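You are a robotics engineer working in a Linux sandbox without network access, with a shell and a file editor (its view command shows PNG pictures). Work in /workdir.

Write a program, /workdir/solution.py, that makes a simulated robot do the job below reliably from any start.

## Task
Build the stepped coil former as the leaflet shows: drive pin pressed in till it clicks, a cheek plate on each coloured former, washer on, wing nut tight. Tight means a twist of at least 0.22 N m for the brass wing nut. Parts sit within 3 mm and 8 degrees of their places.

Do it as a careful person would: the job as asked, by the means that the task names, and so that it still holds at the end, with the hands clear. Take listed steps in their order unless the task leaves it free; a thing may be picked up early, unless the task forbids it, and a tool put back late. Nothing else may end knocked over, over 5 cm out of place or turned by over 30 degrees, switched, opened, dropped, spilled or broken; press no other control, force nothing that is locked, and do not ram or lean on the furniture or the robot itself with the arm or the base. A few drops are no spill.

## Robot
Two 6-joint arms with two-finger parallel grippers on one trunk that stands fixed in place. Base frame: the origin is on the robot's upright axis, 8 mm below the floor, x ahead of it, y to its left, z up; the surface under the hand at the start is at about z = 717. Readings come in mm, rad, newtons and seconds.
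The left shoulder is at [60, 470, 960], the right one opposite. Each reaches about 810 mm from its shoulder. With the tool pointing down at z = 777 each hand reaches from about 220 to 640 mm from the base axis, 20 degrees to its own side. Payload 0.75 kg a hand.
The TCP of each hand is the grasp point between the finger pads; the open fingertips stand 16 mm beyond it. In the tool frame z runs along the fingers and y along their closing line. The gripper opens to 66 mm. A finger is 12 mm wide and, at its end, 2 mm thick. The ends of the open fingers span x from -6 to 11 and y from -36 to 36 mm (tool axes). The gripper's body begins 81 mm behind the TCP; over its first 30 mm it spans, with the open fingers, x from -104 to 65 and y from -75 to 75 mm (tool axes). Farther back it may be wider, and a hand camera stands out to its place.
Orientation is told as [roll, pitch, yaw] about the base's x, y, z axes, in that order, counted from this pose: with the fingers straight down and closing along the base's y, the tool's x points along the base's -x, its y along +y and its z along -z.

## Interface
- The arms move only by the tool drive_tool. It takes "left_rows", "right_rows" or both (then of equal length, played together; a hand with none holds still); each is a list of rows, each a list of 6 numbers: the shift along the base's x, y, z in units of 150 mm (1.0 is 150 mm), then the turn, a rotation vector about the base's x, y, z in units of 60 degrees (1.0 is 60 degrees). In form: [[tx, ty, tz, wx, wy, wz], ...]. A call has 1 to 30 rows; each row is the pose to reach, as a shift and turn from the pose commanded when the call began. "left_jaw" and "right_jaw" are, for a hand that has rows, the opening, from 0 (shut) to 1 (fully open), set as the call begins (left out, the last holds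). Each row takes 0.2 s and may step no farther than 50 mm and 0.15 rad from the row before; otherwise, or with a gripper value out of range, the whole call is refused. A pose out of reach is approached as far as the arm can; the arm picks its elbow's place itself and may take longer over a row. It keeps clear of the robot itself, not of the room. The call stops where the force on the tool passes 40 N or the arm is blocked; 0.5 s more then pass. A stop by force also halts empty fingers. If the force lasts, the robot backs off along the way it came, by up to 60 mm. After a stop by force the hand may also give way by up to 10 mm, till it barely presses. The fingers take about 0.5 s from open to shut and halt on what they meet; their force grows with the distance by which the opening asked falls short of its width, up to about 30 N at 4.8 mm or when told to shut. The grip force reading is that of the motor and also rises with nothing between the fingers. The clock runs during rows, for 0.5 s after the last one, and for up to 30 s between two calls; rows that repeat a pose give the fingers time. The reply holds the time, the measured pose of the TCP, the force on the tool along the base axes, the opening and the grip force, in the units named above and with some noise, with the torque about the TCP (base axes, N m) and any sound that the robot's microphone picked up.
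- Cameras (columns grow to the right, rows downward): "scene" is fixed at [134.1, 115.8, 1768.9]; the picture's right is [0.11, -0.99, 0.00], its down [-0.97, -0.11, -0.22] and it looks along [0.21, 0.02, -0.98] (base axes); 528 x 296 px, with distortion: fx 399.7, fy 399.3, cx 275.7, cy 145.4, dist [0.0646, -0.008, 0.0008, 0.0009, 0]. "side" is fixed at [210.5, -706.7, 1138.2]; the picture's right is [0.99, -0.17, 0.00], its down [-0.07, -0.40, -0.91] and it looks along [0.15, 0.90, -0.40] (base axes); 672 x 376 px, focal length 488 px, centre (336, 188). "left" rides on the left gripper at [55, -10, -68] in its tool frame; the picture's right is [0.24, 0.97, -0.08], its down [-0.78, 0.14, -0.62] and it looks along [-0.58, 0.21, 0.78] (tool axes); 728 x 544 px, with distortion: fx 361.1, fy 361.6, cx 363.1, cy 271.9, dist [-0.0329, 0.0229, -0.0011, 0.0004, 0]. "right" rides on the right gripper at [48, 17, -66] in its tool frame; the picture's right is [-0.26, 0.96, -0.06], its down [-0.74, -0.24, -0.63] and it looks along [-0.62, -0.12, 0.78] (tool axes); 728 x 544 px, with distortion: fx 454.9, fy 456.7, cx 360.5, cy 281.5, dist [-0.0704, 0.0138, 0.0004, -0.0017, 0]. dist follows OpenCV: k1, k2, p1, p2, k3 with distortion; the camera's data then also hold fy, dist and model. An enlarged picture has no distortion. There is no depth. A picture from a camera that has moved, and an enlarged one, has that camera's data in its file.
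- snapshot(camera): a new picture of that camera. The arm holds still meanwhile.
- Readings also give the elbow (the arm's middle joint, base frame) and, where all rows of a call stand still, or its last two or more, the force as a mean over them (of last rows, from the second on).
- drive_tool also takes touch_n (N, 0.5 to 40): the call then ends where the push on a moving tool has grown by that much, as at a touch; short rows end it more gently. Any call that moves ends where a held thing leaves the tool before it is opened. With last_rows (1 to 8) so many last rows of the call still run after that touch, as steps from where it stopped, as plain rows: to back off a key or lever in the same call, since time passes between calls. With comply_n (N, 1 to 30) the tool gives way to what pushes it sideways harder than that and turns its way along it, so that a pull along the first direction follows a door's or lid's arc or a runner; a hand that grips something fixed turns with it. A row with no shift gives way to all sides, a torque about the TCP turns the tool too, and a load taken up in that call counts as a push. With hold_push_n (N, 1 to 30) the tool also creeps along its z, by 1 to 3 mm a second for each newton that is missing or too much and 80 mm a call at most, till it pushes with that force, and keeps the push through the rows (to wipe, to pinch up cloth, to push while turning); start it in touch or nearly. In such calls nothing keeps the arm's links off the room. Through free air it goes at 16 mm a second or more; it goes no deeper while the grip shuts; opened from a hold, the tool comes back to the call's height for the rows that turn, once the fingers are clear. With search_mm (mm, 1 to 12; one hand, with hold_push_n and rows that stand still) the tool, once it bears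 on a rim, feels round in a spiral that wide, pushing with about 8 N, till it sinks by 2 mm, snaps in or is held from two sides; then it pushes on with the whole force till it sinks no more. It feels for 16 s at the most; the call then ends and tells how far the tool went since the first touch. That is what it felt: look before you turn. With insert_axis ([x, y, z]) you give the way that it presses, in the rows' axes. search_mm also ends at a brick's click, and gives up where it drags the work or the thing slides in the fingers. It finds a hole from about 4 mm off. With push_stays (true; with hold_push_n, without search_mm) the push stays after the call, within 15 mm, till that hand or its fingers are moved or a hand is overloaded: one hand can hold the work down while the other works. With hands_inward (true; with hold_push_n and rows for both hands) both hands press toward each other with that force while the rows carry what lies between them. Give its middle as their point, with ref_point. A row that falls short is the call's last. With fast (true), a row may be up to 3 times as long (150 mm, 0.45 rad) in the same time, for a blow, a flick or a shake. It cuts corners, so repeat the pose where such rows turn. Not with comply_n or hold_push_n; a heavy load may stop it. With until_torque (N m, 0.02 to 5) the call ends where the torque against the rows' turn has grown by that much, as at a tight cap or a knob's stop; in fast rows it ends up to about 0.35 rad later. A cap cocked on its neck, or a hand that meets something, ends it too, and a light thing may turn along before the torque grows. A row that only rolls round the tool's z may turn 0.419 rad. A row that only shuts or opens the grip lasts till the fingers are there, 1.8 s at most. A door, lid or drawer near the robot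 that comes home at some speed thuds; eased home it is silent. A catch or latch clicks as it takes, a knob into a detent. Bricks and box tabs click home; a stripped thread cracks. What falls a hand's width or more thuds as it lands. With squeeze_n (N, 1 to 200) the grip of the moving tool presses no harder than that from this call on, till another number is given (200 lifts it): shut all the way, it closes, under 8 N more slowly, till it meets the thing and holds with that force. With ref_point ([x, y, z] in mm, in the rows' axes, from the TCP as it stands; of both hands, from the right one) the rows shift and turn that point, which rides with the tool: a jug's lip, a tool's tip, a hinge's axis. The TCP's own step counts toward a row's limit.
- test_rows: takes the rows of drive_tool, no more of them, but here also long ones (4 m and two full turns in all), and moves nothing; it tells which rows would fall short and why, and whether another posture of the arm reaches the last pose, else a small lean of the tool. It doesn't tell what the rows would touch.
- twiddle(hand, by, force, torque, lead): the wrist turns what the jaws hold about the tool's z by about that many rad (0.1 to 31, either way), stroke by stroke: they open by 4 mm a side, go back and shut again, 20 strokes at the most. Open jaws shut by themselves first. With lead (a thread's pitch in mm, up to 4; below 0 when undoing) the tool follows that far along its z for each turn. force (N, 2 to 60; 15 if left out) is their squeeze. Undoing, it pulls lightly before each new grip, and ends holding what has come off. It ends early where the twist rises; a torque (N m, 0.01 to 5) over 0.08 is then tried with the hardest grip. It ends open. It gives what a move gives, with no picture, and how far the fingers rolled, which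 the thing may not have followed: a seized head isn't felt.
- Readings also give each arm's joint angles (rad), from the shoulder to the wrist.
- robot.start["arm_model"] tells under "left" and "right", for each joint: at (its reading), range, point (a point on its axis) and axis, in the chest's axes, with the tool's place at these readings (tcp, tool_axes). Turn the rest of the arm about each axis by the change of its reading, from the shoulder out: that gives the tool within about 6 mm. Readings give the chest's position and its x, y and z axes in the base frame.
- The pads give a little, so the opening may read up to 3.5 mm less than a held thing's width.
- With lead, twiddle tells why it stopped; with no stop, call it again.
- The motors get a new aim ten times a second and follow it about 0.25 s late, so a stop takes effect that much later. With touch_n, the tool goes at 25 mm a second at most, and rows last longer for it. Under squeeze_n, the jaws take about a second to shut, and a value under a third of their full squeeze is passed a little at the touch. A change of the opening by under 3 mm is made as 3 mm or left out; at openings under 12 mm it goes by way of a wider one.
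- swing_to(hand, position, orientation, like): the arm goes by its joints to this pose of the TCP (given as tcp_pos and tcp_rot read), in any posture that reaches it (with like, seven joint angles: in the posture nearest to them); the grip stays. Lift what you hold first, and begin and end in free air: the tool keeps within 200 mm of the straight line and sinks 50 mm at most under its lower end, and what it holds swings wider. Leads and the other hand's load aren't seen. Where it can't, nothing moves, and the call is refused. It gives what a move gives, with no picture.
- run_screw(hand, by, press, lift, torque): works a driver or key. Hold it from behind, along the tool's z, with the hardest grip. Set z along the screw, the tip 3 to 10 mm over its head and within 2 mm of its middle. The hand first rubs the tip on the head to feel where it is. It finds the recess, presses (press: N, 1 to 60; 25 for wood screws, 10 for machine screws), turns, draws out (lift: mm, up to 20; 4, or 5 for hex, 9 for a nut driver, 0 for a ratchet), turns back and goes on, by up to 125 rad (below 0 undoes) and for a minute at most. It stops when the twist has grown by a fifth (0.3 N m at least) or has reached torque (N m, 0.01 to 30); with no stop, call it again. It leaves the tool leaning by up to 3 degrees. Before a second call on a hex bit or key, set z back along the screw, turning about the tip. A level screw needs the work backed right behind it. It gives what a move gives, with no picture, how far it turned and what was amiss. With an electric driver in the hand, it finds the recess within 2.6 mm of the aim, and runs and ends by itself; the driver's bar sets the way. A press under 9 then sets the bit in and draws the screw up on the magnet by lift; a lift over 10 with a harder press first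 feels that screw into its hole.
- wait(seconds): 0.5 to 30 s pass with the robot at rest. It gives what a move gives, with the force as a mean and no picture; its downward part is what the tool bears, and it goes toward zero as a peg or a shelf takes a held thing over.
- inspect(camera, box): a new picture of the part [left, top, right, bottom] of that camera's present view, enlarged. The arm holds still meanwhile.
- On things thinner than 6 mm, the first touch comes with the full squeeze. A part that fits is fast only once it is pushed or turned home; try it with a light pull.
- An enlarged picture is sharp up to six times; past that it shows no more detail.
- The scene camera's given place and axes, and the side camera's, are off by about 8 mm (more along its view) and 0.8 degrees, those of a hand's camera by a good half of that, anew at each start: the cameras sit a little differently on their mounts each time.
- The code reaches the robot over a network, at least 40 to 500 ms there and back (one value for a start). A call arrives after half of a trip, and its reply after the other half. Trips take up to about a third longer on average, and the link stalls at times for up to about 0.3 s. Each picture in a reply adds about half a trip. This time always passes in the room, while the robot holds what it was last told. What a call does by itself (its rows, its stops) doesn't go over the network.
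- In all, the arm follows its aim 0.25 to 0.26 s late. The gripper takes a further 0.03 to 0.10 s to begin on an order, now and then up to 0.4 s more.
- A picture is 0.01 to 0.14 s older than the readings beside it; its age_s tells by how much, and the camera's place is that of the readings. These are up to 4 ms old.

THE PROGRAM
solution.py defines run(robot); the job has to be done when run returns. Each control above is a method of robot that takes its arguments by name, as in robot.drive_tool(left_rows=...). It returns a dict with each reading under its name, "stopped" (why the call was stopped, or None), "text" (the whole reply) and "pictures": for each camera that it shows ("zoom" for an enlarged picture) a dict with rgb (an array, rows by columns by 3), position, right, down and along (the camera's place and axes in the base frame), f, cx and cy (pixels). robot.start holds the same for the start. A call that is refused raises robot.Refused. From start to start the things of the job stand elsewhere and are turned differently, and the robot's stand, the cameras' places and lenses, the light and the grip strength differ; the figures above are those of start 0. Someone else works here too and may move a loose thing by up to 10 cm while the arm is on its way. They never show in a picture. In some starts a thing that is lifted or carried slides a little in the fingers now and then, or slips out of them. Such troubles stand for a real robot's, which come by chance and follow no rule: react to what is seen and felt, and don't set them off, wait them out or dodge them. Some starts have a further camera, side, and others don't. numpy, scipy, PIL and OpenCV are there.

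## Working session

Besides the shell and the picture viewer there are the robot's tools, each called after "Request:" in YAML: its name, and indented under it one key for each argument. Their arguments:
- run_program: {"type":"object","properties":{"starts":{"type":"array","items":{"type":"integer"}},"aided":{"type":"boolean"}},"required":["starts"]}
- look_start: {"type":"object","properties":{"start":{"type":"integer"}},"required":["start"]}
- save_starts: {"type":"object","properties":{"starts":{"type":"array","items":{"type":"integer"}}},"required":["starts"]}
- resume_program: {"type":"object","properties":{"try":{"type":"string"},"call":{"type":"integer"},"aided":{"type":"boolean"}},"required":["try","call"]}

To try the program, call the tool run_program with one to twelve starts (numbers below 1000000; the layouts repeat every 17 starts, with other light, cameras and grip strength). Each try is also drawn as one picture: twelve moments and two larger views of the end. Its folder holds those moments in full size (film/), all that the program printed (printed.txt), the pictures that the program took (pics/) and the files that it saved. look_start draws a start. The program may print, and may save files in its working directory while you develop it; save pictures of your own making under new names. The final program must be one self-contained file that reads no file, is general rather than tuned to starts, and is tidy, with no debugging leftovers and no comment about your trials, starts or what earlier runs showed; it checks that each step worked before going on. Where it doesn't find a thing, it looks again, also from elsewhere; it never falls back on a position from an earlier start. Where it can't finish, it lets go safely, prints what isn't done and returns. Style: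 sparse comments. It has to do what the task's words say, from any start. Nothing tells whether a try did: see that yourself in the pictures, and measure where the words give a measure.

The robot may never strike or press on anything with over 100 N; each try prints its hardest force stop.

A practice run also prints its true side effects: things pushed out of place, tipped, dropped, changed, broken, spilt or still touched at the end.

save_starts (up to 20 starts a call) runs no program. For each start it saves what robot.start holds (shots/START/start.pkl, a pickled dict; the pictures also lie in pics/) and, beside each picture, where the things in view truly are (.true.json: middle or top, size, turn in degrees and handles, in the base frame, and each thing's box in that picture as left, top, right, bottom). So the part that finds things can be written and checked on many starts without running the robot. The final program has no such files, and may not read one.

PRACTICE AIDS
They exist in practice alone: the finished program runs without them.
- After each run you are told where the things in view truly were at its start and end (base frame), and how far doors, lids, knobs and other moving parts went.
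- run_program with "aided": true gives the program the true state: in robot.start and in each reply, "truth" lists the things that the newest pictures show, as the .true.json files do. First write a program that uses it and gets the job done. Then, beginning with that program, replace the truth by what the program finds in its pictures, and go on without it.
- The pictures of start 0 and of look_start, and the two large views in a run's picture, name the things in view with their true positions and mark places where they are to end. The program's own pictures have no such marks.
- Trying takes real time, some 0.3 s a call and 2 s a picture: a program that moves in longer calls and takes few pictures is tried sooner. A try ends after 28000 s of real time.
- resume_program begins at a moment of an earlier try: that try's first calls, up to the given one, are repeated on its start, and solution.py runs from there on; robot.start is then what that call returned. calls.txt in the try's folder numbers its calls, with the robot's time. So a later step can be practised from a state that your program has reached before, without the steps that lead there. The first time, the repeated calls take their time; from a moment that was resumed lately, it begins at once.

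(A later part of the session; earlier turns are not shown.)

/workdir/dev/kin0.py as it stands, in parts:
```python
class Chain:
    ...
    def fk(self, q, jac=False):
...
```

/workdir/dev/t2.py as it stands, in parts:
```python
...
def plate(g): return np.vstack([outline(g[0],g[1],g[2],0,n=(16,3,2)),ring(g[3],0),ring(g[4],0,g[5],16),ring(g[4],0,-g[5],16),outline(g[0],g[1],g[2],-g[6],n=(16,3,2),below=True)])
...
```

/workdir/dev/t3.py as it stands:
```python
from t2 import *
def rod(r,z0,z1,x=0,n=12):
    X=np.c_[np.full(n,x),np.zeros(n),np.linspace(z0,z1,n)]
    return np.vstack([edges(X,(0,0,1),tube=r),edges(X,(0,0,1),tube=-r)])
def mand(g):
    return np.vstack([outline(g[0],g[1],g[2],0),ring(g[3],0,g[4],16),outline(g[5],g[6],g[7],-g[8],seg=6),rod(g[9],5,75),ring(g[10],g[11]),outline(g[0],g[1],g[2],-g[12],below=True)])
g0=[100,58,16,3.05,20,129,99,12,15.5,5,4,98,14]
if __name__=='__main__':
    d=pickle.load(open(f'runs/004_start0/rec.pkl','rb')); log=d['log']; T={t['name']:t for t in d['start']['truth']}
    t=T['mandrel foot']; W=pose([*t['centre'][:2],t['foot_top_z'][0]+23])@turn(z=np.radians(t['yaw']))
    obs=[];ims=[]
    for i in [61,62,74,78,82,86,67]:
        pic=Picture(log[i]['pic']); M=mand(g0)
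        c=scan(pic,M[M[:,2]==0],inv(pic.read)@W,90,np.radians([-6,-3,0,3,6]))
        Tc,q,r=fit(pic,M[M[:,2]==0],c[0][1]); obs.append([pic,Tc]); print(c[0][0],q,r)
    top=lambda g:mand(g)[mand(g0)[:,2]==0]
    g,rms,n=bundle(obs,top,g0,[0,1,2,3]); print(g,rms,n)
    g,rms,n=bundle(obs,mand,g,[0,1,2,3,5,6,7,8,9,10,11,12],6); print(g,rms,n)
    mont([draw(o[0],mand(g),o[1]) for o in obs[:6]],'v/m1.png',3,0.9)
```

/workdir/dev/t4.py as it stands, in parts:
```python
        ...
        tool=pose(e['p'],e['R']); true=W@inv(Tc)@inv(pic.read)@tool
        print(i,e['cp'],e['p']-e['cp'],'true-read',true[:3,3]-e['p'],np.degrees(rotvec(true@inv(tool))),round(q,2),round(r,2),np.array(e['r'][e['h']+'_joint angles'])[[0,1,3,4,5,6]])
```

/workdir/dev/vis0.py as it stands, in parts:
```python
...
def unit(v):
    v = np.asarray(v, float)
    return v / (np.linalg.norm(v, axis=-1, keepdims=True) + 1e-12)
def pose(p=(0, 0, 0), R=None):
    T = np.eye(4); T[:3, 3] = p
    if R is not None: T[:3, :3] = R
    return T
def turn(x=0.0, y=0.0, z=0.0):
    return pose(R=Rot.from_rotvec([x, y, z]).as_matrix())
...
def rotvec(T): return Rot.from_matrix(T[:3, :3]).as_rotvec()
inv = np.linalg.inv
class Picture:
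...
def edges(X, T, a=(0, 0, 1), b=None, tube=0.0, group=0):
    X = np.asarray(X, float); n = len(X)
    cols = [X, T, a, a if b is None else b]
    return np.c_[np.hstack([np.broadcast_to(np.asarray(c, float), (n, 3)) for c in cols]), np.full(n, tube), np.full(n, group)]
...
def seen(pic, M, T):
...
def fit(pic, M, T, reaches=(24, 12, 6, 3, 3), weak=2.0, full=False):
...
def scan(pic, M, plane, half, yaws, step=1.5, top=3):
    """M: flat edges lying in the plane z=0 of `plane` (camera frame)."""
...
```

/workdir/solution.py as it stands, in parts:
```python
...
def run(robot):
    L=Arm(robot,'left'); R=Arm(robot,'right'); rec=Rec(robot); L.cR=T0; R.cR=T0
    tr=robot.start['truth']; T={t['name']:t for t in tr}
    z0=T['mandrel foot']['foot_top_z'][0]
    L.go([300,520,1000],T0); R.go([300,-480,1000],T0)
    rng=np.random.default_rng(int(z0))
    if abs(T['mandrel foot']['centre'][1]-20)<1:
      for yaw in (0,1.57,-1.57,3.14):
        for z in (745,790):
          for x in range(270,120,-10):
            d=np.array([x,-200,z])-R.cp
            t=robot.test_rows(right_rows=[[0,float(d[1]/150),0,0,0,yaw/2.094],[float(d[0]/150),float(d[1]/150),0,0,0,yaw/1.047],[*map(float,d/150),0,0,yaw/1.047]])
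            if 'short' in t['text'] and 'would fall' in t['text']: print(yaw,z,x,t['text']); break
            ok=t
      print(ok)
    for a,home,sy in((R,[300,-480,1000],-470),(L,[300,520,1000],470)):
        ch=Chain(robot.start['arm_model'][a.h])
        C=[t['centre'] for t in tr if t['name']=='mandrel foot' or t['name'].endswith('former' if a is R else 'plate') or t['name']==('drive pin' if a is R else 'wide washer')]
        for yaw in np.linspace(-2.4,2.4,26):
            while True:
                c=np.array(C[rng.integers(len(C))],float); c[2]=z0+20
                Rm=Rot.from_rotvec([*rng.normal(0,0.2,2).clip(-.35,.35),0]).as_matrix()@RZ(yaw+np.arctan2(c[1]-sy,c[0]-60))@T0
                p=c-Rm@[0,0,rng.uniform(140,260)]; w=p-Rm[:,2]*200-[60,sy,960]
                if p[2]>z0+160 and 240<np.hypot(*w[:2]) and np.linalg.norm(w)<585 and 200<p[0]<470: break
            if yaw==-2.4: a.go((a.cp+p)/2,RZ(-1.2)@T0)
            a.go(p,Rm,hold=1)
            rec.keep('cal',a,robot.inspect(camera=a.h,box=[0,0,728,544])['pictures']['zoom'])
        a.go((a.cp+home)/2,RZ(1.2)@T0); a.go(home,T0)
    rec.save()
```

```bash
cd /workdir; cat > dev/t8.py <<'E'
from t3 import *
import glob,sys
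exec(open('dev/kin0.py').read())
def line(p,q,n):
    p,q=np.array(p,float),np.array(q,float)
    return edges(p+np.outer((np.arange(n)+.5)/n,q-p),unit(q-p),tube=1e-9)
def fingers(w,g=(7.315,-2.725,17.0,0.347,0.202,0.435,1.678,0.094)):
    xa,xb,zt,kb,kf,ky,th,toe=g; out=[]
    for s in(1,-1):
        h=s*w/2
        out+=[line((xa,h,zt),(xb,h,zt),8),line((xb,h,zt),(xb-kb*30,h+s*toe*30,zt-30),16),line((xa,h+s*th,zt),(xa+kf*22,h+s*(th+ky*22),zt-22),16)]
    return np.vstack(out)
SZ={'white':(88,46),'blue':(81,41),'green':(74,36),'yellow':(67,31),'red':(60,26)}
MM=mand([100,58,16,3.05,20,129,99,11.6,15.5,5,3.93,95.7,14]); MM=MM[MM[:,2]!=-15.5]
for run in sys.argv[1:]:
    d=pickle.load(open(run+'/rec.pkl','rb')); out=[]; mounts={'left':[],'right':[]}
    for i,e in enumerate(d['log']):
        pic=Picture(e['pic']); tool=pose(e['p'],e['R'])
        Tg=inv(pic.read)@tool
        b=max((fit(pic,fingers(66.1),Tg@pose(x),(30,16,8,4,3)) for x in [(0,0,0),(4,0,0),(-4,0,0),(0,4,0),(0,-4,0)]),key=lambda r:r[1])
        if b[1]>0.85: mounts[e['h']].append(inv(b[0]))
        for k,t in enumerate(e['r']['truth']):
            n=t['name'].split()[0]
            if t.get('tilt'): continue
            if n in SZ: M=plate([*SZ[n],0.42*SZ[n][1],5.3,3.3,20,11.8]); z=t['foot_top_z'][1]
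            elif n=='brown': M=plate([100,56,16,5.3,3.3,20,4]); z=t['foot_top_z'][1]
            elif n=='mandrel': M=MM; z=t['foot_top_z'][0]+29
            else: continue
            W=pose([*t['centre'][:2],z])@turn(z=np.radians(t['yaw'])); T=inv(pic.read)@W
            top=M[M[:,2]==0]
            if seen(pic,top,T)[3].mean()<0.95 or np.linalg.norm(T[:3,3])>380: continue
            c=scan(pic,top[::2],T,75,np.radians([-4,0,4]))
            Tc,q,r=fit(pic,top,c[0][1],(8,5,3)); Tc,q,r=fit(pic,M,Tc,(4,3,3))
            if q>0.85 and r<0.45 and np.linalg.norm(rotvec(inv(T)@Tc))<0.17 and np.linalg.norm((inv(T)@Tc)[:2,3])<40:
                P,uv,nn,ok=seen(pic,M,Tc); g=np.c_[nn,-np.sum(nn*P[:,:2],1)/P[:,2]]*(pic.f/P[:,2:]); J=np.c_[g,np.cross(P-Tc[:3,3],g)][ok]
                out.append(dict(i=i,h=e['h'],key=(n,*np.round(np.array(t['centre'])/1)),W=W,T=Tc,cam=pic.read,tool=tool,H=J.T@J,q=np.array(e['r'][e['h']+'_joint angles'])[[0,1,3,4,5,6]]))
    for h,m in mounts.items():
        v=np.array([np.r_[x[:3,3],np.degrees(rotvec(x@inv(m[0])))] for x in m]); print(run,h,len(m),v.std(0),sum(o['h']==h for o in out))
    pickle.dump((out,mounts,d['start']['arm_model']),open(run+'/meas.pkl','wb'))
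E
(python3 dev/t8.py runs/007_start{1,2,6} & python3 dev/t8.py runs/007_start{8,13,14}; wait)
cat > dev/t9.py <<'E'
from vis0 import *
import pickle,glob
exec(open('dev/kin0.py').read())
def skew(v): return np.array([[0,-v[2],v[1]],[v[2],0,-v[0]],[-v[1],v[0],0]])
def feats(ch,q):
    T,J=ch.fk(q,True); R=T[:3,:3]; r=T[:3,3]-ch.point[1]
    base=np.block([[np.eye(3),-skew(r)],[np.zeros((3,3)),np.eye(3)]])
    tool=np.block([[R,np.zeros((3,3))],[np.zeros((3,3)),R]])
    return dict(off=J*0.04,gain=J*(q-[0,.4,1.5,0,1.2,0])*0.02,sag=J*(J[2]/500)*0.02,base=base*[5,5,5,.02,.02,.02],tool=tool*[3,3,3,.01,.01,.01],sin=np.c_[J*np.sin(q),J*np.cos(q)]*0.02,sin2=np.c_[J*np.sin(2*q),J*np.cos(2*q)]*0.02,
       world=np.eye(6)[:,3:]*0.05,link=np.r_[np.cross(J[3:].T,J[:3].T).T,np.zeros((3,6))]*0.005)
for run in sorted(glob.glob('runs/007*')):
    out,mounts,am=pickle.load(open(run+'/meas.pkl','rb'))
    for h in('left','right'):
        ch=Chain(am[h]); O=[o for o in out if o['h']==h]; keys=sorted({o['key'] for o in O})
        X=pose(np.median([m[:3,3] for m in mounts[h]],0),Rot.from_matrix([m[:3,:3] for m in mounts[h]]).mean().as_matrix())
        G=[inv(o['tool'])@o['cam'] for o in O]; G=pose(np.mean([m[:3,3] for m in G],0),Rot.from_matrix([m[:3,:3] for m in G]).mean().as_matrix())
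        line=f'{run[-7:]} {h} '
        for use in (['off'],['off','tool'],['off','tool','world'],['off','tool','sag'],['off','tool','gain'],['off','tool','base'],['off','tool','link'],['off','tool','sin'],['off','tool','sin2'],['off','tool','sag','gain','base','sin','world','link']):
            A=[];b=[];Ws=[]
            for o in O:
                tool=o['cam']@inv(G); C=tool@X; T=o['T'].copy(); T[:3,3]*=0.96; L=C@T
                f=feats(ch,o['q']); F=np.hstack([f[u] for u in use]); F=np.r_[F[:3]-skew(L[:3,3]-tool[:3,3])@F[3:],F[3:]]
                B=np.zeros((6,4*len(keys))); k=keys.index(o['key']); B[:,4*k:4*k+4]=-np.eye(6)[:,[0,1,2,5]]*[100,100,100,1]
                A.append(np.c_[F,np.r_[C[:3,:3]@o['T'][:3,3],0,0,0]*0.05,B]); b.append(np.r_[o['W'][:3,3]-L[:3,3],rotvec(o['W']@inv(L))])
                RR=np.kron(np.eye(2),C[:3,:3]); S=RR@inv(o['H'])@RR.T*0.5**2+np.diag([.01]*3+[1e-7]*3); Ws.append(np.linalg.cholesky(inv(S)).T)
            A=np.array(A);b=np.array(b);Ws=np.array(Ws); w=np.ones(len(A))
            for it in range(6):
                AA=(Ws@A*w[:,None,None]).reshape(-1,A.shape[2]); bb=((Ws@b[...,None])*w[:,None,None]).ravel()
                x=np.linalg.solve(AA.T@AA+np.eye(A.shape[2]),AA.T@bb); r=A@x-b; e=np.linalg.norm((Ws@r[...,None])[...,0],axis=1); w=1/np.sqrt(1+(e/(2*np.median(e)))**2)
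            line+=f" {use[-1]} {np.median(e):.1f}/{np.median(np.linalg.norm(r[:,:2],axis=1)):.2f}"
            if use==['off','tool']: xo=np.degrees(x[:6]*.04)
        print(line,'s',round(0.96+0.05*x[F.shape[1]],3),xo)
E
python3 dev/t9.py
```

```text
runs/007_start1 left 21 [1.65 1.62 3.12 0.31 0.07 0.78] 2
runs/007_start1 right 24 [0.48 0.9  1.44 0.09 0.08 0.26] 21
runs/007_start2 left 4 [0.05 0.1  0.03 0.05 0.03 0.03] 23
runs/007_start2 right 26 [0.09 0.16 0.09 0.06 0.07 0.06] 27
runs/007_start6 left 25 [0.03 0.1  0.06 0.05 0.03 0.03] 15
runs/007_start6 right 24 [0.05 0.09 0.06 0.04 0.04 0.03] 52
runs/007_start8 left 26 [0.08 0.14 0.06 0.07 0.06 0.05] 17
runs/007_start8 right 26 [0.08 0.12 0.06 0.05 0.06 0.04] 76
runs/007_start13 left 26 [0.07 0.18 0.08 0.07 0.06 0.07] 12
runs/007_start13 right 25 [0.1  0.21 0.07 0.09 0.07 0.07] 3
runs/007_start14 left 24 [0.06 0.12 0.07 0.05 0.05 0.04] 17
runs/007_start14 right 24 [0.25 0.41 0.22 0.18 0.2  0.14] 6
_start1 left  off 0.3/0.03 tool 0.2/0.06 world 0.1/0.02 sag 0.2/0.05 gain 0.1/0.03 base 0.1/0.03 link 0.2/0.06 sin 0.1/0.02 sin2 0.0/0.02 link 0.0/0.00 s 0.959 [ 0.08 -0.49 -0.45 -3.19 -0.54 -0.  ]
_start1 right  off 4.8/0.61 tool 3.6/0.36 world 3.5/0.40 sag 3.3/0.34 gain 3.7/0.26 base 3.8/0.31 link 3.8/0.39 sin 3.1/0.30 sin2 3.1/0.33 link 2.8/0.30 s 0.921 [-2.65  0.51 -0.33 -2.81  2.08 -4.14]
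start13 left  off 5.0/0.39 tool 2.9/0.23 world 2.6/0.20 sag 2.8/0.25 gain 2.4/0.21 base 2.1/0.08 link 2.9/0.22 sin 2.0/0.21 sin2 2.4/0.14 link 2.0/0.07 s 0.959 [ 5.73 -0.43 -0.18  1.37 -0.81  2.  ]
start13 right  off 2.0/0.05 tool 1.3/0.11 world 1.3/0.12 sag 1.3/0.11 gain 1.3/0.10 base 1.3/0.12 link 1.3/0.11 sin 1.3/0.10 sin2 1.4/0.08 link 1.3/0.10 s 0.934 [ 0.14 -0.33 -0.01 -1.93 -1.38  0.26]
start14 left  off 5.0/0.41 tool 4.5/0.44 world 2.8/0.27 sag 4.9/0.47 gain 4.7/0.38 base 2.2/0.22 link 4.0/0.37 sin 4.6/0.37 sin2 4.8/0.38 link 1.9/0.11 s 0.907 [ 2.34  0.28 -0.15 -3.45  2.52 -1.15]
start14 right  off 4.1/0.29 tool 3.7/0.40 world 1.7/0.37 sag 3.4/0.38 gain 2.9/0.34 base 2.9/0.64 link 3.7/0.34 sin 2.7/0.24 sin2 2.2/0.15 link 1.0/0.24 s 0.933 [ 0.35  0.83 -0.23 -0.34 -0.41  1.61]
_start2 left  off 6.8/0.70 tool 1.9/0.15 world 1.9/0.17 sag 2.0/0.16 gain 2.0/0.12 base 2.0/0.16 link 2.0/0.16 sin 1.9/0.13 sin2 1.9/0.12 link 1.8/0.13 s 0.932 [ 0.23  0.02 -0.27  1.06  1.05 -0.38]
_start2 right  off 5.5/0.54 tool 2.8/0.17 world 2.6/0.18 sag 2.7/0.18 gain 2.7/0.18 base 2.3/0.15 link 2.7/0.17 sin 2.6/0.18 sin2 2.6/0.17 link 2.0/0.15 s 0.939 [-1.44 -0.16  0.02 -0.82 -0.04 -1.41]
_start6 left  off 4.3/0.42 tool 2.0/0.18 world 2.0/0.16 sag 2.1/0.17 gain 2.2/0.16 base 2.0/0.17 link 2.0/0.15 sin 2.1/0.12 sin2 2.1/0.11 link 1.1/0.09 s 0.977 [ 1.58  0.09 -0.01 -0.84  1.48 -1.14]
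_start6 right  off 4.1/0.39 tool 2.6/0.27 world 2.4/0.22 sag 2.5/0.21 gain 2.5/0.23 base 2.7/0.28 link 2.5/0.26 sin 2.5/0.21 sin2 2.5/0.21 link 2.1/0.19 s 0.97 [-1.23 -0.24 -0.06  0.71  2.89 -3.58]
_start8 left  off 5.2/0.45 tool 4.8/0.35 world 3.0/0.30 sag 4.6/0.36 gain 4.1/0.29 base 2.4/0.23 link 4.3/0.30 sin 3.8/0.35 sin2 3.8/0.38 link 2.1/0.12 s 0.956 [ 2.84  0.6  -0.37 -4.12  1.32 -0.78]
_start8 right  off 5.2/0.54 tool 2.4/0.26 world 2.3/0.24 sag 2.3/0.25 gain 2.1/0.20 base 2.3/0.25 link 2.2/0.23 sin 2.1/0.19 sin2 2.1/0.20 link 1.8/0.16 s 0.958 [-0.16 -0.2  -0.25  4.93 -0.25 -1.23]
```

```bash
cd /workdir && ls -la . dev runs shots | head -120 && cat dev/base.py dev/kin0.py dev/vis0.py
```

```text
.:
total 40
drwxr-xr-x  8 agent agent 4096 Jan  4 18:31 .
drwxr-xr-x 22 root  root  4096 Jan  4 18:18 ..
drwxr-xr-x  2 agent agent 4096 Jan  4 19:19 dev
drwxr-xr-x  2 agent agent 4096 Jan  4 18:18 pics
drwxr-xr-x 14 agent agent 4096 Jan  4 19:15 runs
drwxr-xr-x 22 agent agent 4096 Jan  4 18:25 shots
-rw-r--r--  1 agent agent 5613 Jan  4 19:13 solution.py
drwxr-xr-x  3 agent agent 4096 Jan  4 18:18 start0
drwxr-xr-x  2 agent agent 4096 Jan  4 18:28 v

dev:
total 72
drwxr-xr-x 2 agent agent 4096 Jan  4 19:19 .
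drwxr-xr-x 8 agent agent 4096 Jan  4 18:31 ..
-rw-r--r-- 1 agent agent 2492 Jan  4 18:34 base.py
-rw-r--r-- 1 agent agent 1348 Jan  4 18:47 kin0.py
-rw-r--r-- 1 agent agent  790 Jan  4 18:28 mont.py
-rw-r--r-- 1 agent agent  877 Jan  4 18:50 plot.py
-rw-r--r-- 1 agent agent  291 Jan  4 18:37 showrec.py
-rw-r--r-- 1 agent agent  542 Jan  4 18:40 t1.py
-rw-r--r-- 1 agent agent 2089 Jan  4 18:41 t2.py
-rw-r--r-- 1 agent agent 1179 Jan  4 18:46 t3.py
-rw-r--r-- 1 agent agent  897 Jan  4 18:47 t4.py
-rw-r--r-- 1 agent agent  608 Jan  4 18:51 t5.py
-rw-r--r-- 1 agent agent 2629 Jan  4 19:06 t6.py
-rw-r--r-- 1 agent agent  841 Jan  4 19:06 t7.py
-rw-r--r-- 1 agent agent 2530 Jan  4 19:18 t8.py
-rw-r--r-- 1 agent agent 2732 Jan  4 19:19 t9.py
-rw-r--r-- 1 agent agent 7185 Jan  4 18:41 vis0.py

runs:
total 56
drwxr-xr-x 14 agent agent 4096 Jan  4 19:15 .
drwxr-xr-x  8 agent agent 4096 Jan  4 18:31 ..
drwxr-xr-x  4 agent agent 4096 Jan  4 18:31 002_start0
drwxr-xr-x  4 agent agent 4096 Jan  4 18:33 003_start0
drwxr-xr-x  4 agent agent 4096 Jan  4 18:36 004_start0
drwxr-xr-x  4 agent agent 4096 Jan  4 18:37 004_start5
drwxr-xr-x  4 agent agent 4096 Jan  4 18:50 005_start0
drwxr-xr-x  4 agent agent 4096 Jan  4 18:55 006_start0
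drwxr-xr-x  4 agent agent 4096 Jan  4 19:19 007_start1
drwxr-xr-x  4 agent agent 4096 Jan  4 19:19 007_start13
drwxr-xr-x  4 agent agent 4096 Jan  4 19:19 007_start14
drwxr-xr-x  4 agent agent 4096 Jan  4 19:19 007_start2
drwxr-xr-x  4 agent agent 4096 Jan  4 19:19 007_start6
drwxr-xr-x  4 agent agent 4096 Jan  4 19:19 007_start8

shots:
total 88
drwxr-xr-x 22 agent agent 4096 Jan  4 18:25 .
drwxr-xr-x  8 agent agent 4096 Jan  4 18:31 ..
drwxr-xr-x  3 agent agent 4096 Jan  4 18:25 0
drwxr-xr-x  3 agent agent 4096 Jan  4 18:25 1
drwxr-xr-x  3 agent agent 4096 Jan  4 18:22 10
drwxr-xr-x  3 agent agent 4096 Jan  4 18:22 11
drwxr-xr-x  3 agent agent 4096 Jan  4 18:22 12
drwxr-xr-x  3 agent agent 4096 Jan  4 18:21 13
drwxr-xr-x  3 agent agent 4096 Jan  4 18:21 14
drwxr-xr-x  3 agent agent 4096 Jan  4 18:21 15
drwxr-xr-x  3 agent agent 4096 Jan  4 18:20 16
drwxr-xr-x  3 agent agent 4096 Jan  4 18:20 17
drwxr-xr-x  3 agent agent 4096 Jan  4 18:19 18
drwxr-xr-x  3 agent agent 4096 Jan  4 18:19 19
drwxr-xr-x  3 agent agent 4096 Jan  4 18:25 2
drwxr-xr-x  3 agent agent 4096 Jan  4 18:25 3
drwxr-xr-x  3 agent agent 4096 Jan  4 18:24 4
drwxr-xr-x  3 agent agent 4096 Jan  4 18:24 5
drwxr-xr-x  3 agent agent 4096 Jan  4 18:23 6
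drwxr-xr-x  3 agent agent 4096 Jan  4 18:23 7
drwxr-xr-x  3 agent agent 4096 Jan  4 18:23 8
drwxr-xr-x  3 agent agent 4096 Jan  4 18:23 9
import numpy as np, cv2, pickle, time
from scipy.spatial.transform import Rotation as Rot
np.set_printoptions(precision=2,suppress=True,linewidth=200)
T0=np.diag([-1.,1,-1])
def RZ(a): return Rot.from_euler('z',a).as_matrix()
class Arm:
    def __init__(s,robot,h):
        s.robot=robot; s.h=h; s.upd(robot.start); s.cp=s.p.copy(); s.cR=s.R.copy()
    def upd(s,r):
        s.r=r
        s.p=np.array(r[s.h+'_tcp_pos']); s.R=Rot.from_euler('xyz',r[s.h+'_tcp_rot']).as_matrix()@T0
    def go(s,p,R=None,jaw=None,step=30,hold=0,**kw):
        p=np.array(p,float); R=s.cR if R is None else R
        d=p-s.cp; w=Rot.from_matrix(R@s.cR.T).as_rotvec()
        n=int(max(1,np.ceil(np.linalg.norm(d)/step),np.ceil(np.linalg.norm(w)/0.14)))
        rows=[list(map(float,np.r_[d*k/n/150,w*k/n/(np.pi/3)])) for k in range(1,n+1)]
        rows+=[rows[-1]]*hold
        kw[s.h+'_rows']=rows
        if jaw is not None: kw[s.h+'_jaw']=jaw
        r=s.robot.drive_tool(**kw); s.upd(r); s.cp=p; s.cR=R
        return r
    def err(s): return s.p-s.cp, np.degrees(Rot.from_matrix(s.R@s.cR.T).as_rotvec())
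def proj(c,P):
    P=np.atleast_2d(P)-c['position']; z=P@c['along']; x=P@c['right']/z; y=P@c['down']/z
    d=c.get('dist',np.zeros(5)); r2=x*x+y*y; k=1+d[0]*r2+d[1]*r2*r2
    return np.c_[c['f']*x*k+c['cx'],c.get('fy',c['f'])*y*k+c['cy']]
class Rec:
    def __init__(s,robot): s.robot=robot; s.log=[]; s.mount={}
    def camnow(s,a):
        st=s.robot.start; c=dict(st['pictures'][a.h]); R0=Rot.from_euler('xyz',st[a.h+'_tcp_rot']).as_matrix()@T0
        M=a.R@R0.T
        c['position']=a.p+M@(c['position']-st[a.h+'_tcp_pos'])
        for k in('right','down','along'): c[k]=M@c[k]
        return c
    def keep(s,tag,a,pic):
        s.log.append(dict(tag=tag,h=a.h,pic=pic,p=a.p,R=a.R,cp=a.cp,cR=a.cR,r={k:v for k,v in a.r.items() if k not in('pictures','text')}))
    def snap(s,a,tag): s.keep(tag,a,s.robot.snapshot(camera=a.h)['pictures'][a.h])
    def zoom(s,a,P,rad,tag,cam=None):
        c=s.camnow(a) if cam is None else s.robot.start['pictures'][cam]
        H,W=c['rgb'].shape[:2]
        u=proj(c,P)[0]; r=c['f']*rad/((np.array(P)-c['position'])@c['along'])
        box=[int(max(0,u[0]-r)),int(max(0,u[1]-r)),int(min(W,u[0]+r)),int(min(H,u[1]+r))]
        try: s.keep(tag,a,s.robot.inspect(camera=cam or a.h,box=box)['pictures']['zoom'])
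        except s.robot.Refused as e: print('refused',tag,box,e)
    def save(s): pickle.dump(dict(log=s.log,start=s.robot.start),open('rec.pkl','wb'))
class Chain:
    def __init__(self, m, chest=(0,0,960.)):
        use = [i for i, a in enumerate(m['axis']) if np.any(a)]
        self.at = np.array(m['at'])[use]; self.range = np.array(m['range'])[use]
        self.point = np.array(m['point'])[use] + chest
        self.axis = np.array(m['axis'])[use]; self.axis/=np.linalg.norm(self.axis,axis=1)[:,None]
        self.tool = np.eye(4); self.tool[:3,3]=np.array(m['tcp'])+chest; self.tool[:3,:3]=Rot.from_matrix(np.array(m['tool_axes']).T).as_matrix()
    def fk(self, q, jac=False):
        T = np.eye(4); A=[];P=[]
        for a, p, d in zip(self.axis, self.point, q - self.at):
            A.append(T[:3,:3]@a); P.append(T[:3,:3]@p+T[:3,3])
            S = np.eye(4); S[:3,:3] = cv2.Rodrigues(a * d)[0]; S[:3,3] = p - S[:3,:3] @ p
            T = T @ S
        T = T @ self.tool
        if jac: return T, np.vstack([np.cross(A, T[:3,3]-np.array(P)).T, np.array(A).T])
        return T
    def ik(self, G, q):
        q=np.array(q,float)
        for _ in range(40):
            T,J=self.fk(q,True)
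            e=np.r_[G[:3,3]-T[:3,3],Rot.from_matrix(G[:3,:3]@T[:3,:3].T).as_rotvec()]
            d=np.linalg.lstsq(J,e,rcond=1e-7)[0]; q+=d*min(1,0.3/(np.abs(d).max()+1e-12))
            if np.abs(d).max()<1e-7: break
        return q
def P4(p,R):
    T=np.eye(4); T[:3,:3]=R; T[:3,3]=p; return T
import numpy as np, cv2
from scipy.spatial.transform import Rotation as Rot
np.set_printoptions(precision=2,suppress=True,linewidth=200)

def unit(v):
    v = np.asarray(v, float)
    return v / (np.linalg.norm(v, axis=-1, keepdims=True) + 1e-12)
def pose(p=(0, 0, 0), R=None):
    T = np.eye(4); T[:3, 3] = p
    if R is not None: T[:3, :3] = R
    return T
def turn(x=0.0, y=0.0, z=0.0):
    return pose(R=Rot.from_rotvec([x, y, z]).as_matrix())
def apply(T, P): return np.asarray(P, float) @ T[:3, :3].T + T[:3, 3]
def rotvec(T): return Rot.from_matrix(T[:3, :3]).as_rotvec()
inv = np.linalg.inv

class Picture:
    def __init__(self, d):
        self.rgb = np.ascontiguousarray(d['rgb'], np.float32)
        self.h, self.w = self.rgb.shape[:2]
        self.f, self.c = d['f'], np.array([d['cx'], d['cy']]) - OFF
        self.read = pose(d['position'], Rot.from_matrix(np.c_[d['right'], d['down'], d['along']]).as_matrix())
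        self.soft = cv2.GaussianBlur(self.rgb, (0, 0), 0.9)
    def pixels(self, P):
        return self.f * P[..., :2] / np.maximum(P[..., 2:], 1.0) + self.c
    def rays(self, uv):
        uv = (np.asarray(uv, float) - self.c) / self.f
        return np.concatenate([uv, np.ones_like(uv[..., :1])], -1)
    def sample(self, uv, img=None):
        uv = uv.astype(np.float32)
        return cv2.remap(self.soft if img is None else img, uv[..., 0], uv[..., 1], cv2.INTER_LINEAR, borderMode=cv2.BORDER_REPLICATE)
    def inside(self, uv, m=2):
        return (uv[..., 0] > m) & (uv[..., 1] > m) & (uv[..., 0] < self.w - 1 - m) & (uv[..., 1] < self.h - 1 - m)
OFF=0.5
def rectify(pic, T, half, step):
    g = np.arange(-half, half + 1e-6, step)
    X, Y = np.meshgrid(g, g)
    P = apply(T, np.stack([X, Y, 0 * X], -1))
    uv = pic.pixels(P)
    k = pic.f * step / max(T[2, 3], 30)
    img = cv2.GaussianBlur(pic.rgb, (0, 0), max(0.6, 0.45 * k))
    return pic.sample(uv, img), pic.inside(uv) & (P[..., 2] > 10)

# rows: point(3), tangent(3), face normal a(3), face normal b(3), tube radius, group
def edges(X, T, a=(0, 0, 1), b=None, tube=0.0, group=0):
    X = np.asarray(X, float); n = len(X)
    cols = [X, T, a, a if b is None else b]
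    return np.c_[np.hstack([np.broadcast_to(np.asarray(c, float), (n, 3)) for c in cols]), np.full(n, tube), np.full(n, group)]
def ring(r, z, x=0.0, n=24, group=0):
    a = (np.arange(n) + 0.5) * 2 * np.pi / n
    return edges(np.c_[x + r * np.cos(a), r * np.sin(a), np.full(n, z)], np.c_[-np.sin(a), np.cos(a), 0 * a], group=group)
def outline(L, W, r, z, seg=4, group=0, below=False, n=(16,8,2)):
    V = []
    for k, (sx, sy) in enumerate([(1, 1), (-1, 1), (-1, -1), (1, -1)]):
        a = (k + np.arange(seg + 1) / seg) * np.pi / 2
        V += list(np.c_[sx * (L / 2 - r) + r * np.cos(a), sy * (W / 2 - r) + r * np.sin(a), np.full(seg + 1, z)])
    out = []
    for i,(p, q) in enumerate(zip(V, V[1:] + V[:1])):
        m = n[2] if i%(seg+1)<seg else n[(i//(seg+1))%2]
        t = unit(q - p)
        out.append(edges(p + np.outer((np.arange(m) + 0.5) / m, q - p), t, (t[1], -t[0], 0) if below else (0, 0, 1), group=group))
    return np.vstack(out)
def seen(pic, M, T):
    R = T[:3, :3]
    P, t = apply(T, M[:, :3]), M[:, 3:6] @ R.T
    P = P + M[:, 12:13] * unit(np.cross(t, P))
    v = -unit(P)
    facing = np.minimum(np.sum(M[:, 6:9] @ R.T * v, 1), np.sum(M[:, 9:12] @ R.T * v, 1))
    uv = pic.pixels(P)
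    d = unit(pic.pixels(P + 0.1 * t) - uv)
    return P, uv, np.c_[d[:, 1], -d[:, 0]], ((facing > 0.06) | (M[:, 12] != 0)) & pic.inside(uv) & (P[:, 2] > 15)
def peaks(pic, uv, n, reach, keep=3):
    s = np.arange(-reach - 2, reach + 2.1)
    t = np.c_[-n[:, 1], n[:, 0]]
    line = uv[:, None] + s[None, :, None] * n[:, None]
    strips = [pic.sample(line + k * t[:, None]) for k in (-3, -1.5, 0, 1.5, 3)]
    prof = np.mean(strips, 0)
    g = np.linalg.norm(prof[:, 2:] - prof[:, :-2], axis=2) / 2
    g -= 0.7*np.linalg.norm(strips[4] + strips[3] - strips[1] - strips[0], axis=2)[:, 1:-1] / 9
    a, b, c = g[:, :-2], g[:, 1:-1], g[:, 2:]
    top = np.where((b >= a) & (b > c) & pic.inside(line[:, 2:-2]), b, 0)
    off = s[2:-2] + np.clip(0.5 * (a - c) / np.minimum(a - 2 * b + c, -1e-6), -0.5, 0.5)
    k = np.argsort(-top, 1)[:, :keep]
    return np.take_along_axis(off, k, 1), np.take_along_axis(top, k, 1)
def fit(pic, M, T, reaches=(24, 12, 6, 3, 3), weak=2.0, full=False):
    T = T.copy()
    for reach in reaches:
        P, uv0, n, ok = seen(pic, M, T)
        if ok.sum()<10: return T,0,9
        off, power = peaks(pic, uv0, n, reach)
        trust = np.clip((power - weak) / 3, 0, 1) * (0.3 + 0.7*power / (power[:, :1] + 1e-6)) * ok[:, None]
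        for sigma in np.geomspace(reach / 2, max(reach / 6, 0.6), 5):
            P, uv, _, _ = seen(pic, M, T)
            e = off - np.sum((uv - uv0) * n, 1)[:, None]
            w = trust / (1 + (e / sigma) ** 2) ** 2
            k = np.argmax(w, 1)[:, None]
            e, w = np.take_along_axis(e, k, 1)[:, 0], np.take_along_axis(w, k, 1)[:, 0]
            g = np.c_[n, -np.sum(n * P[:, :2], 1) / P[:, 2]] * (pic.f / P[:, 2:])
            J = np.c_[g, np.cross(P - T[:3, 3], g)]
            H = J.T @ (J * w[:, None]) + np.diag([1e-3] * 3 + [30] * 3) * sigma ** 2
            d = np.linalg.solve(H, J.T @ (w * e))
            T[:3, :3] = Rot.from_rotvec(d[3:]).as_matrix() @ T[:3, :3]; T[:3, 3] += d[:3]
    good=(np.abs(e)<1.5)&(w>0.003)&ok
    if full: return T,uv+e[:,None]*n,n,(np.abs(e)<full)&ok&(np.take_along_axis(trust,k,1)[:,0]>0.2)
    return T, good.sum()/ok.sum(), np.sqrt(np.mean(e[good]**2)) if good.any() else 9
def scan(pic, M, plane, half, yaws, step=1.5, top=3):
    """M: flat edges lying in the plane z=0 of `plane` (camera frame)."""
    img, ok = rectify(pic, plane, half, step)
    gx, gy = cv2.Sobel(img, -1, 1, 0) / 8, cv2.Sobel(img, -1, 0, 1) / 8
    xx, yy, xy = (gx * gx).sum(2), (gy * gy).sum(2), (gx * gy).sum(2)
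    mag = np.sqrt(xx + yy) * cv2.erode(ok.astype(np.uint8), np.ones((3, 3)))
    ang = np.arctan2(2 * xy, xx - yy) / 2
    power = mag ** 2 / (mag ** 2 + 64)
    pad = int(np.abs(M[:, :2]).max() * 1.6 / step) + 2
    maps = []
    for k in range(12):
        m = (power * np.cos(ang - k * np.pi / 12) ** 8).astype(np.float32)
        maps.append(np.pad(cv2.GaussianBlur(cv2.dilate(m, np.ones((3, 3))), (0, 0), 0.8), pad))
    n = len(mag); found = []
    for yaw in yaws:
      for sc in (0.94,1,1.06):
        Z = turn(z=yaw); p = np.round(apply(Z, M[:, :3])[:, :2] *sc/ step).astype(int) + pad
        k = np.round((np.arctan2(M[:, 4], M[:, 3]) + yaw + np.pi / 2) / (np.pi / 12)).astype(int) % 12
        acc = np.zeros((n, n), np.float32)
        for (x, y), j in zip(p, k): acc += maps[j][y:y + n, x:x + n]
        y, x = np.unravel_index(np.argmax(acc), acc.shape)
        T=plane @ pose([x * step - half, y * step - half, 0]) @ Z
        T[:3,3]/=sc
        found.append((acc[y, x] / len(M), T))
    return sorted(found, key=lambda c: -c[0])[:top]
def draw(pic,M,T,im=None):
    im=pic.rgb[...,::-1].astype(np.uint8).copy() if im is None else im
    P,uv,n,ok=seen(pic,M,T)
    for u in uv[ok]: cv2.circle(im,tuple(np.round(u*16).astype(int)),20,(255,0,255),-1,cv2.LINE_AA,4)
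    return im
```

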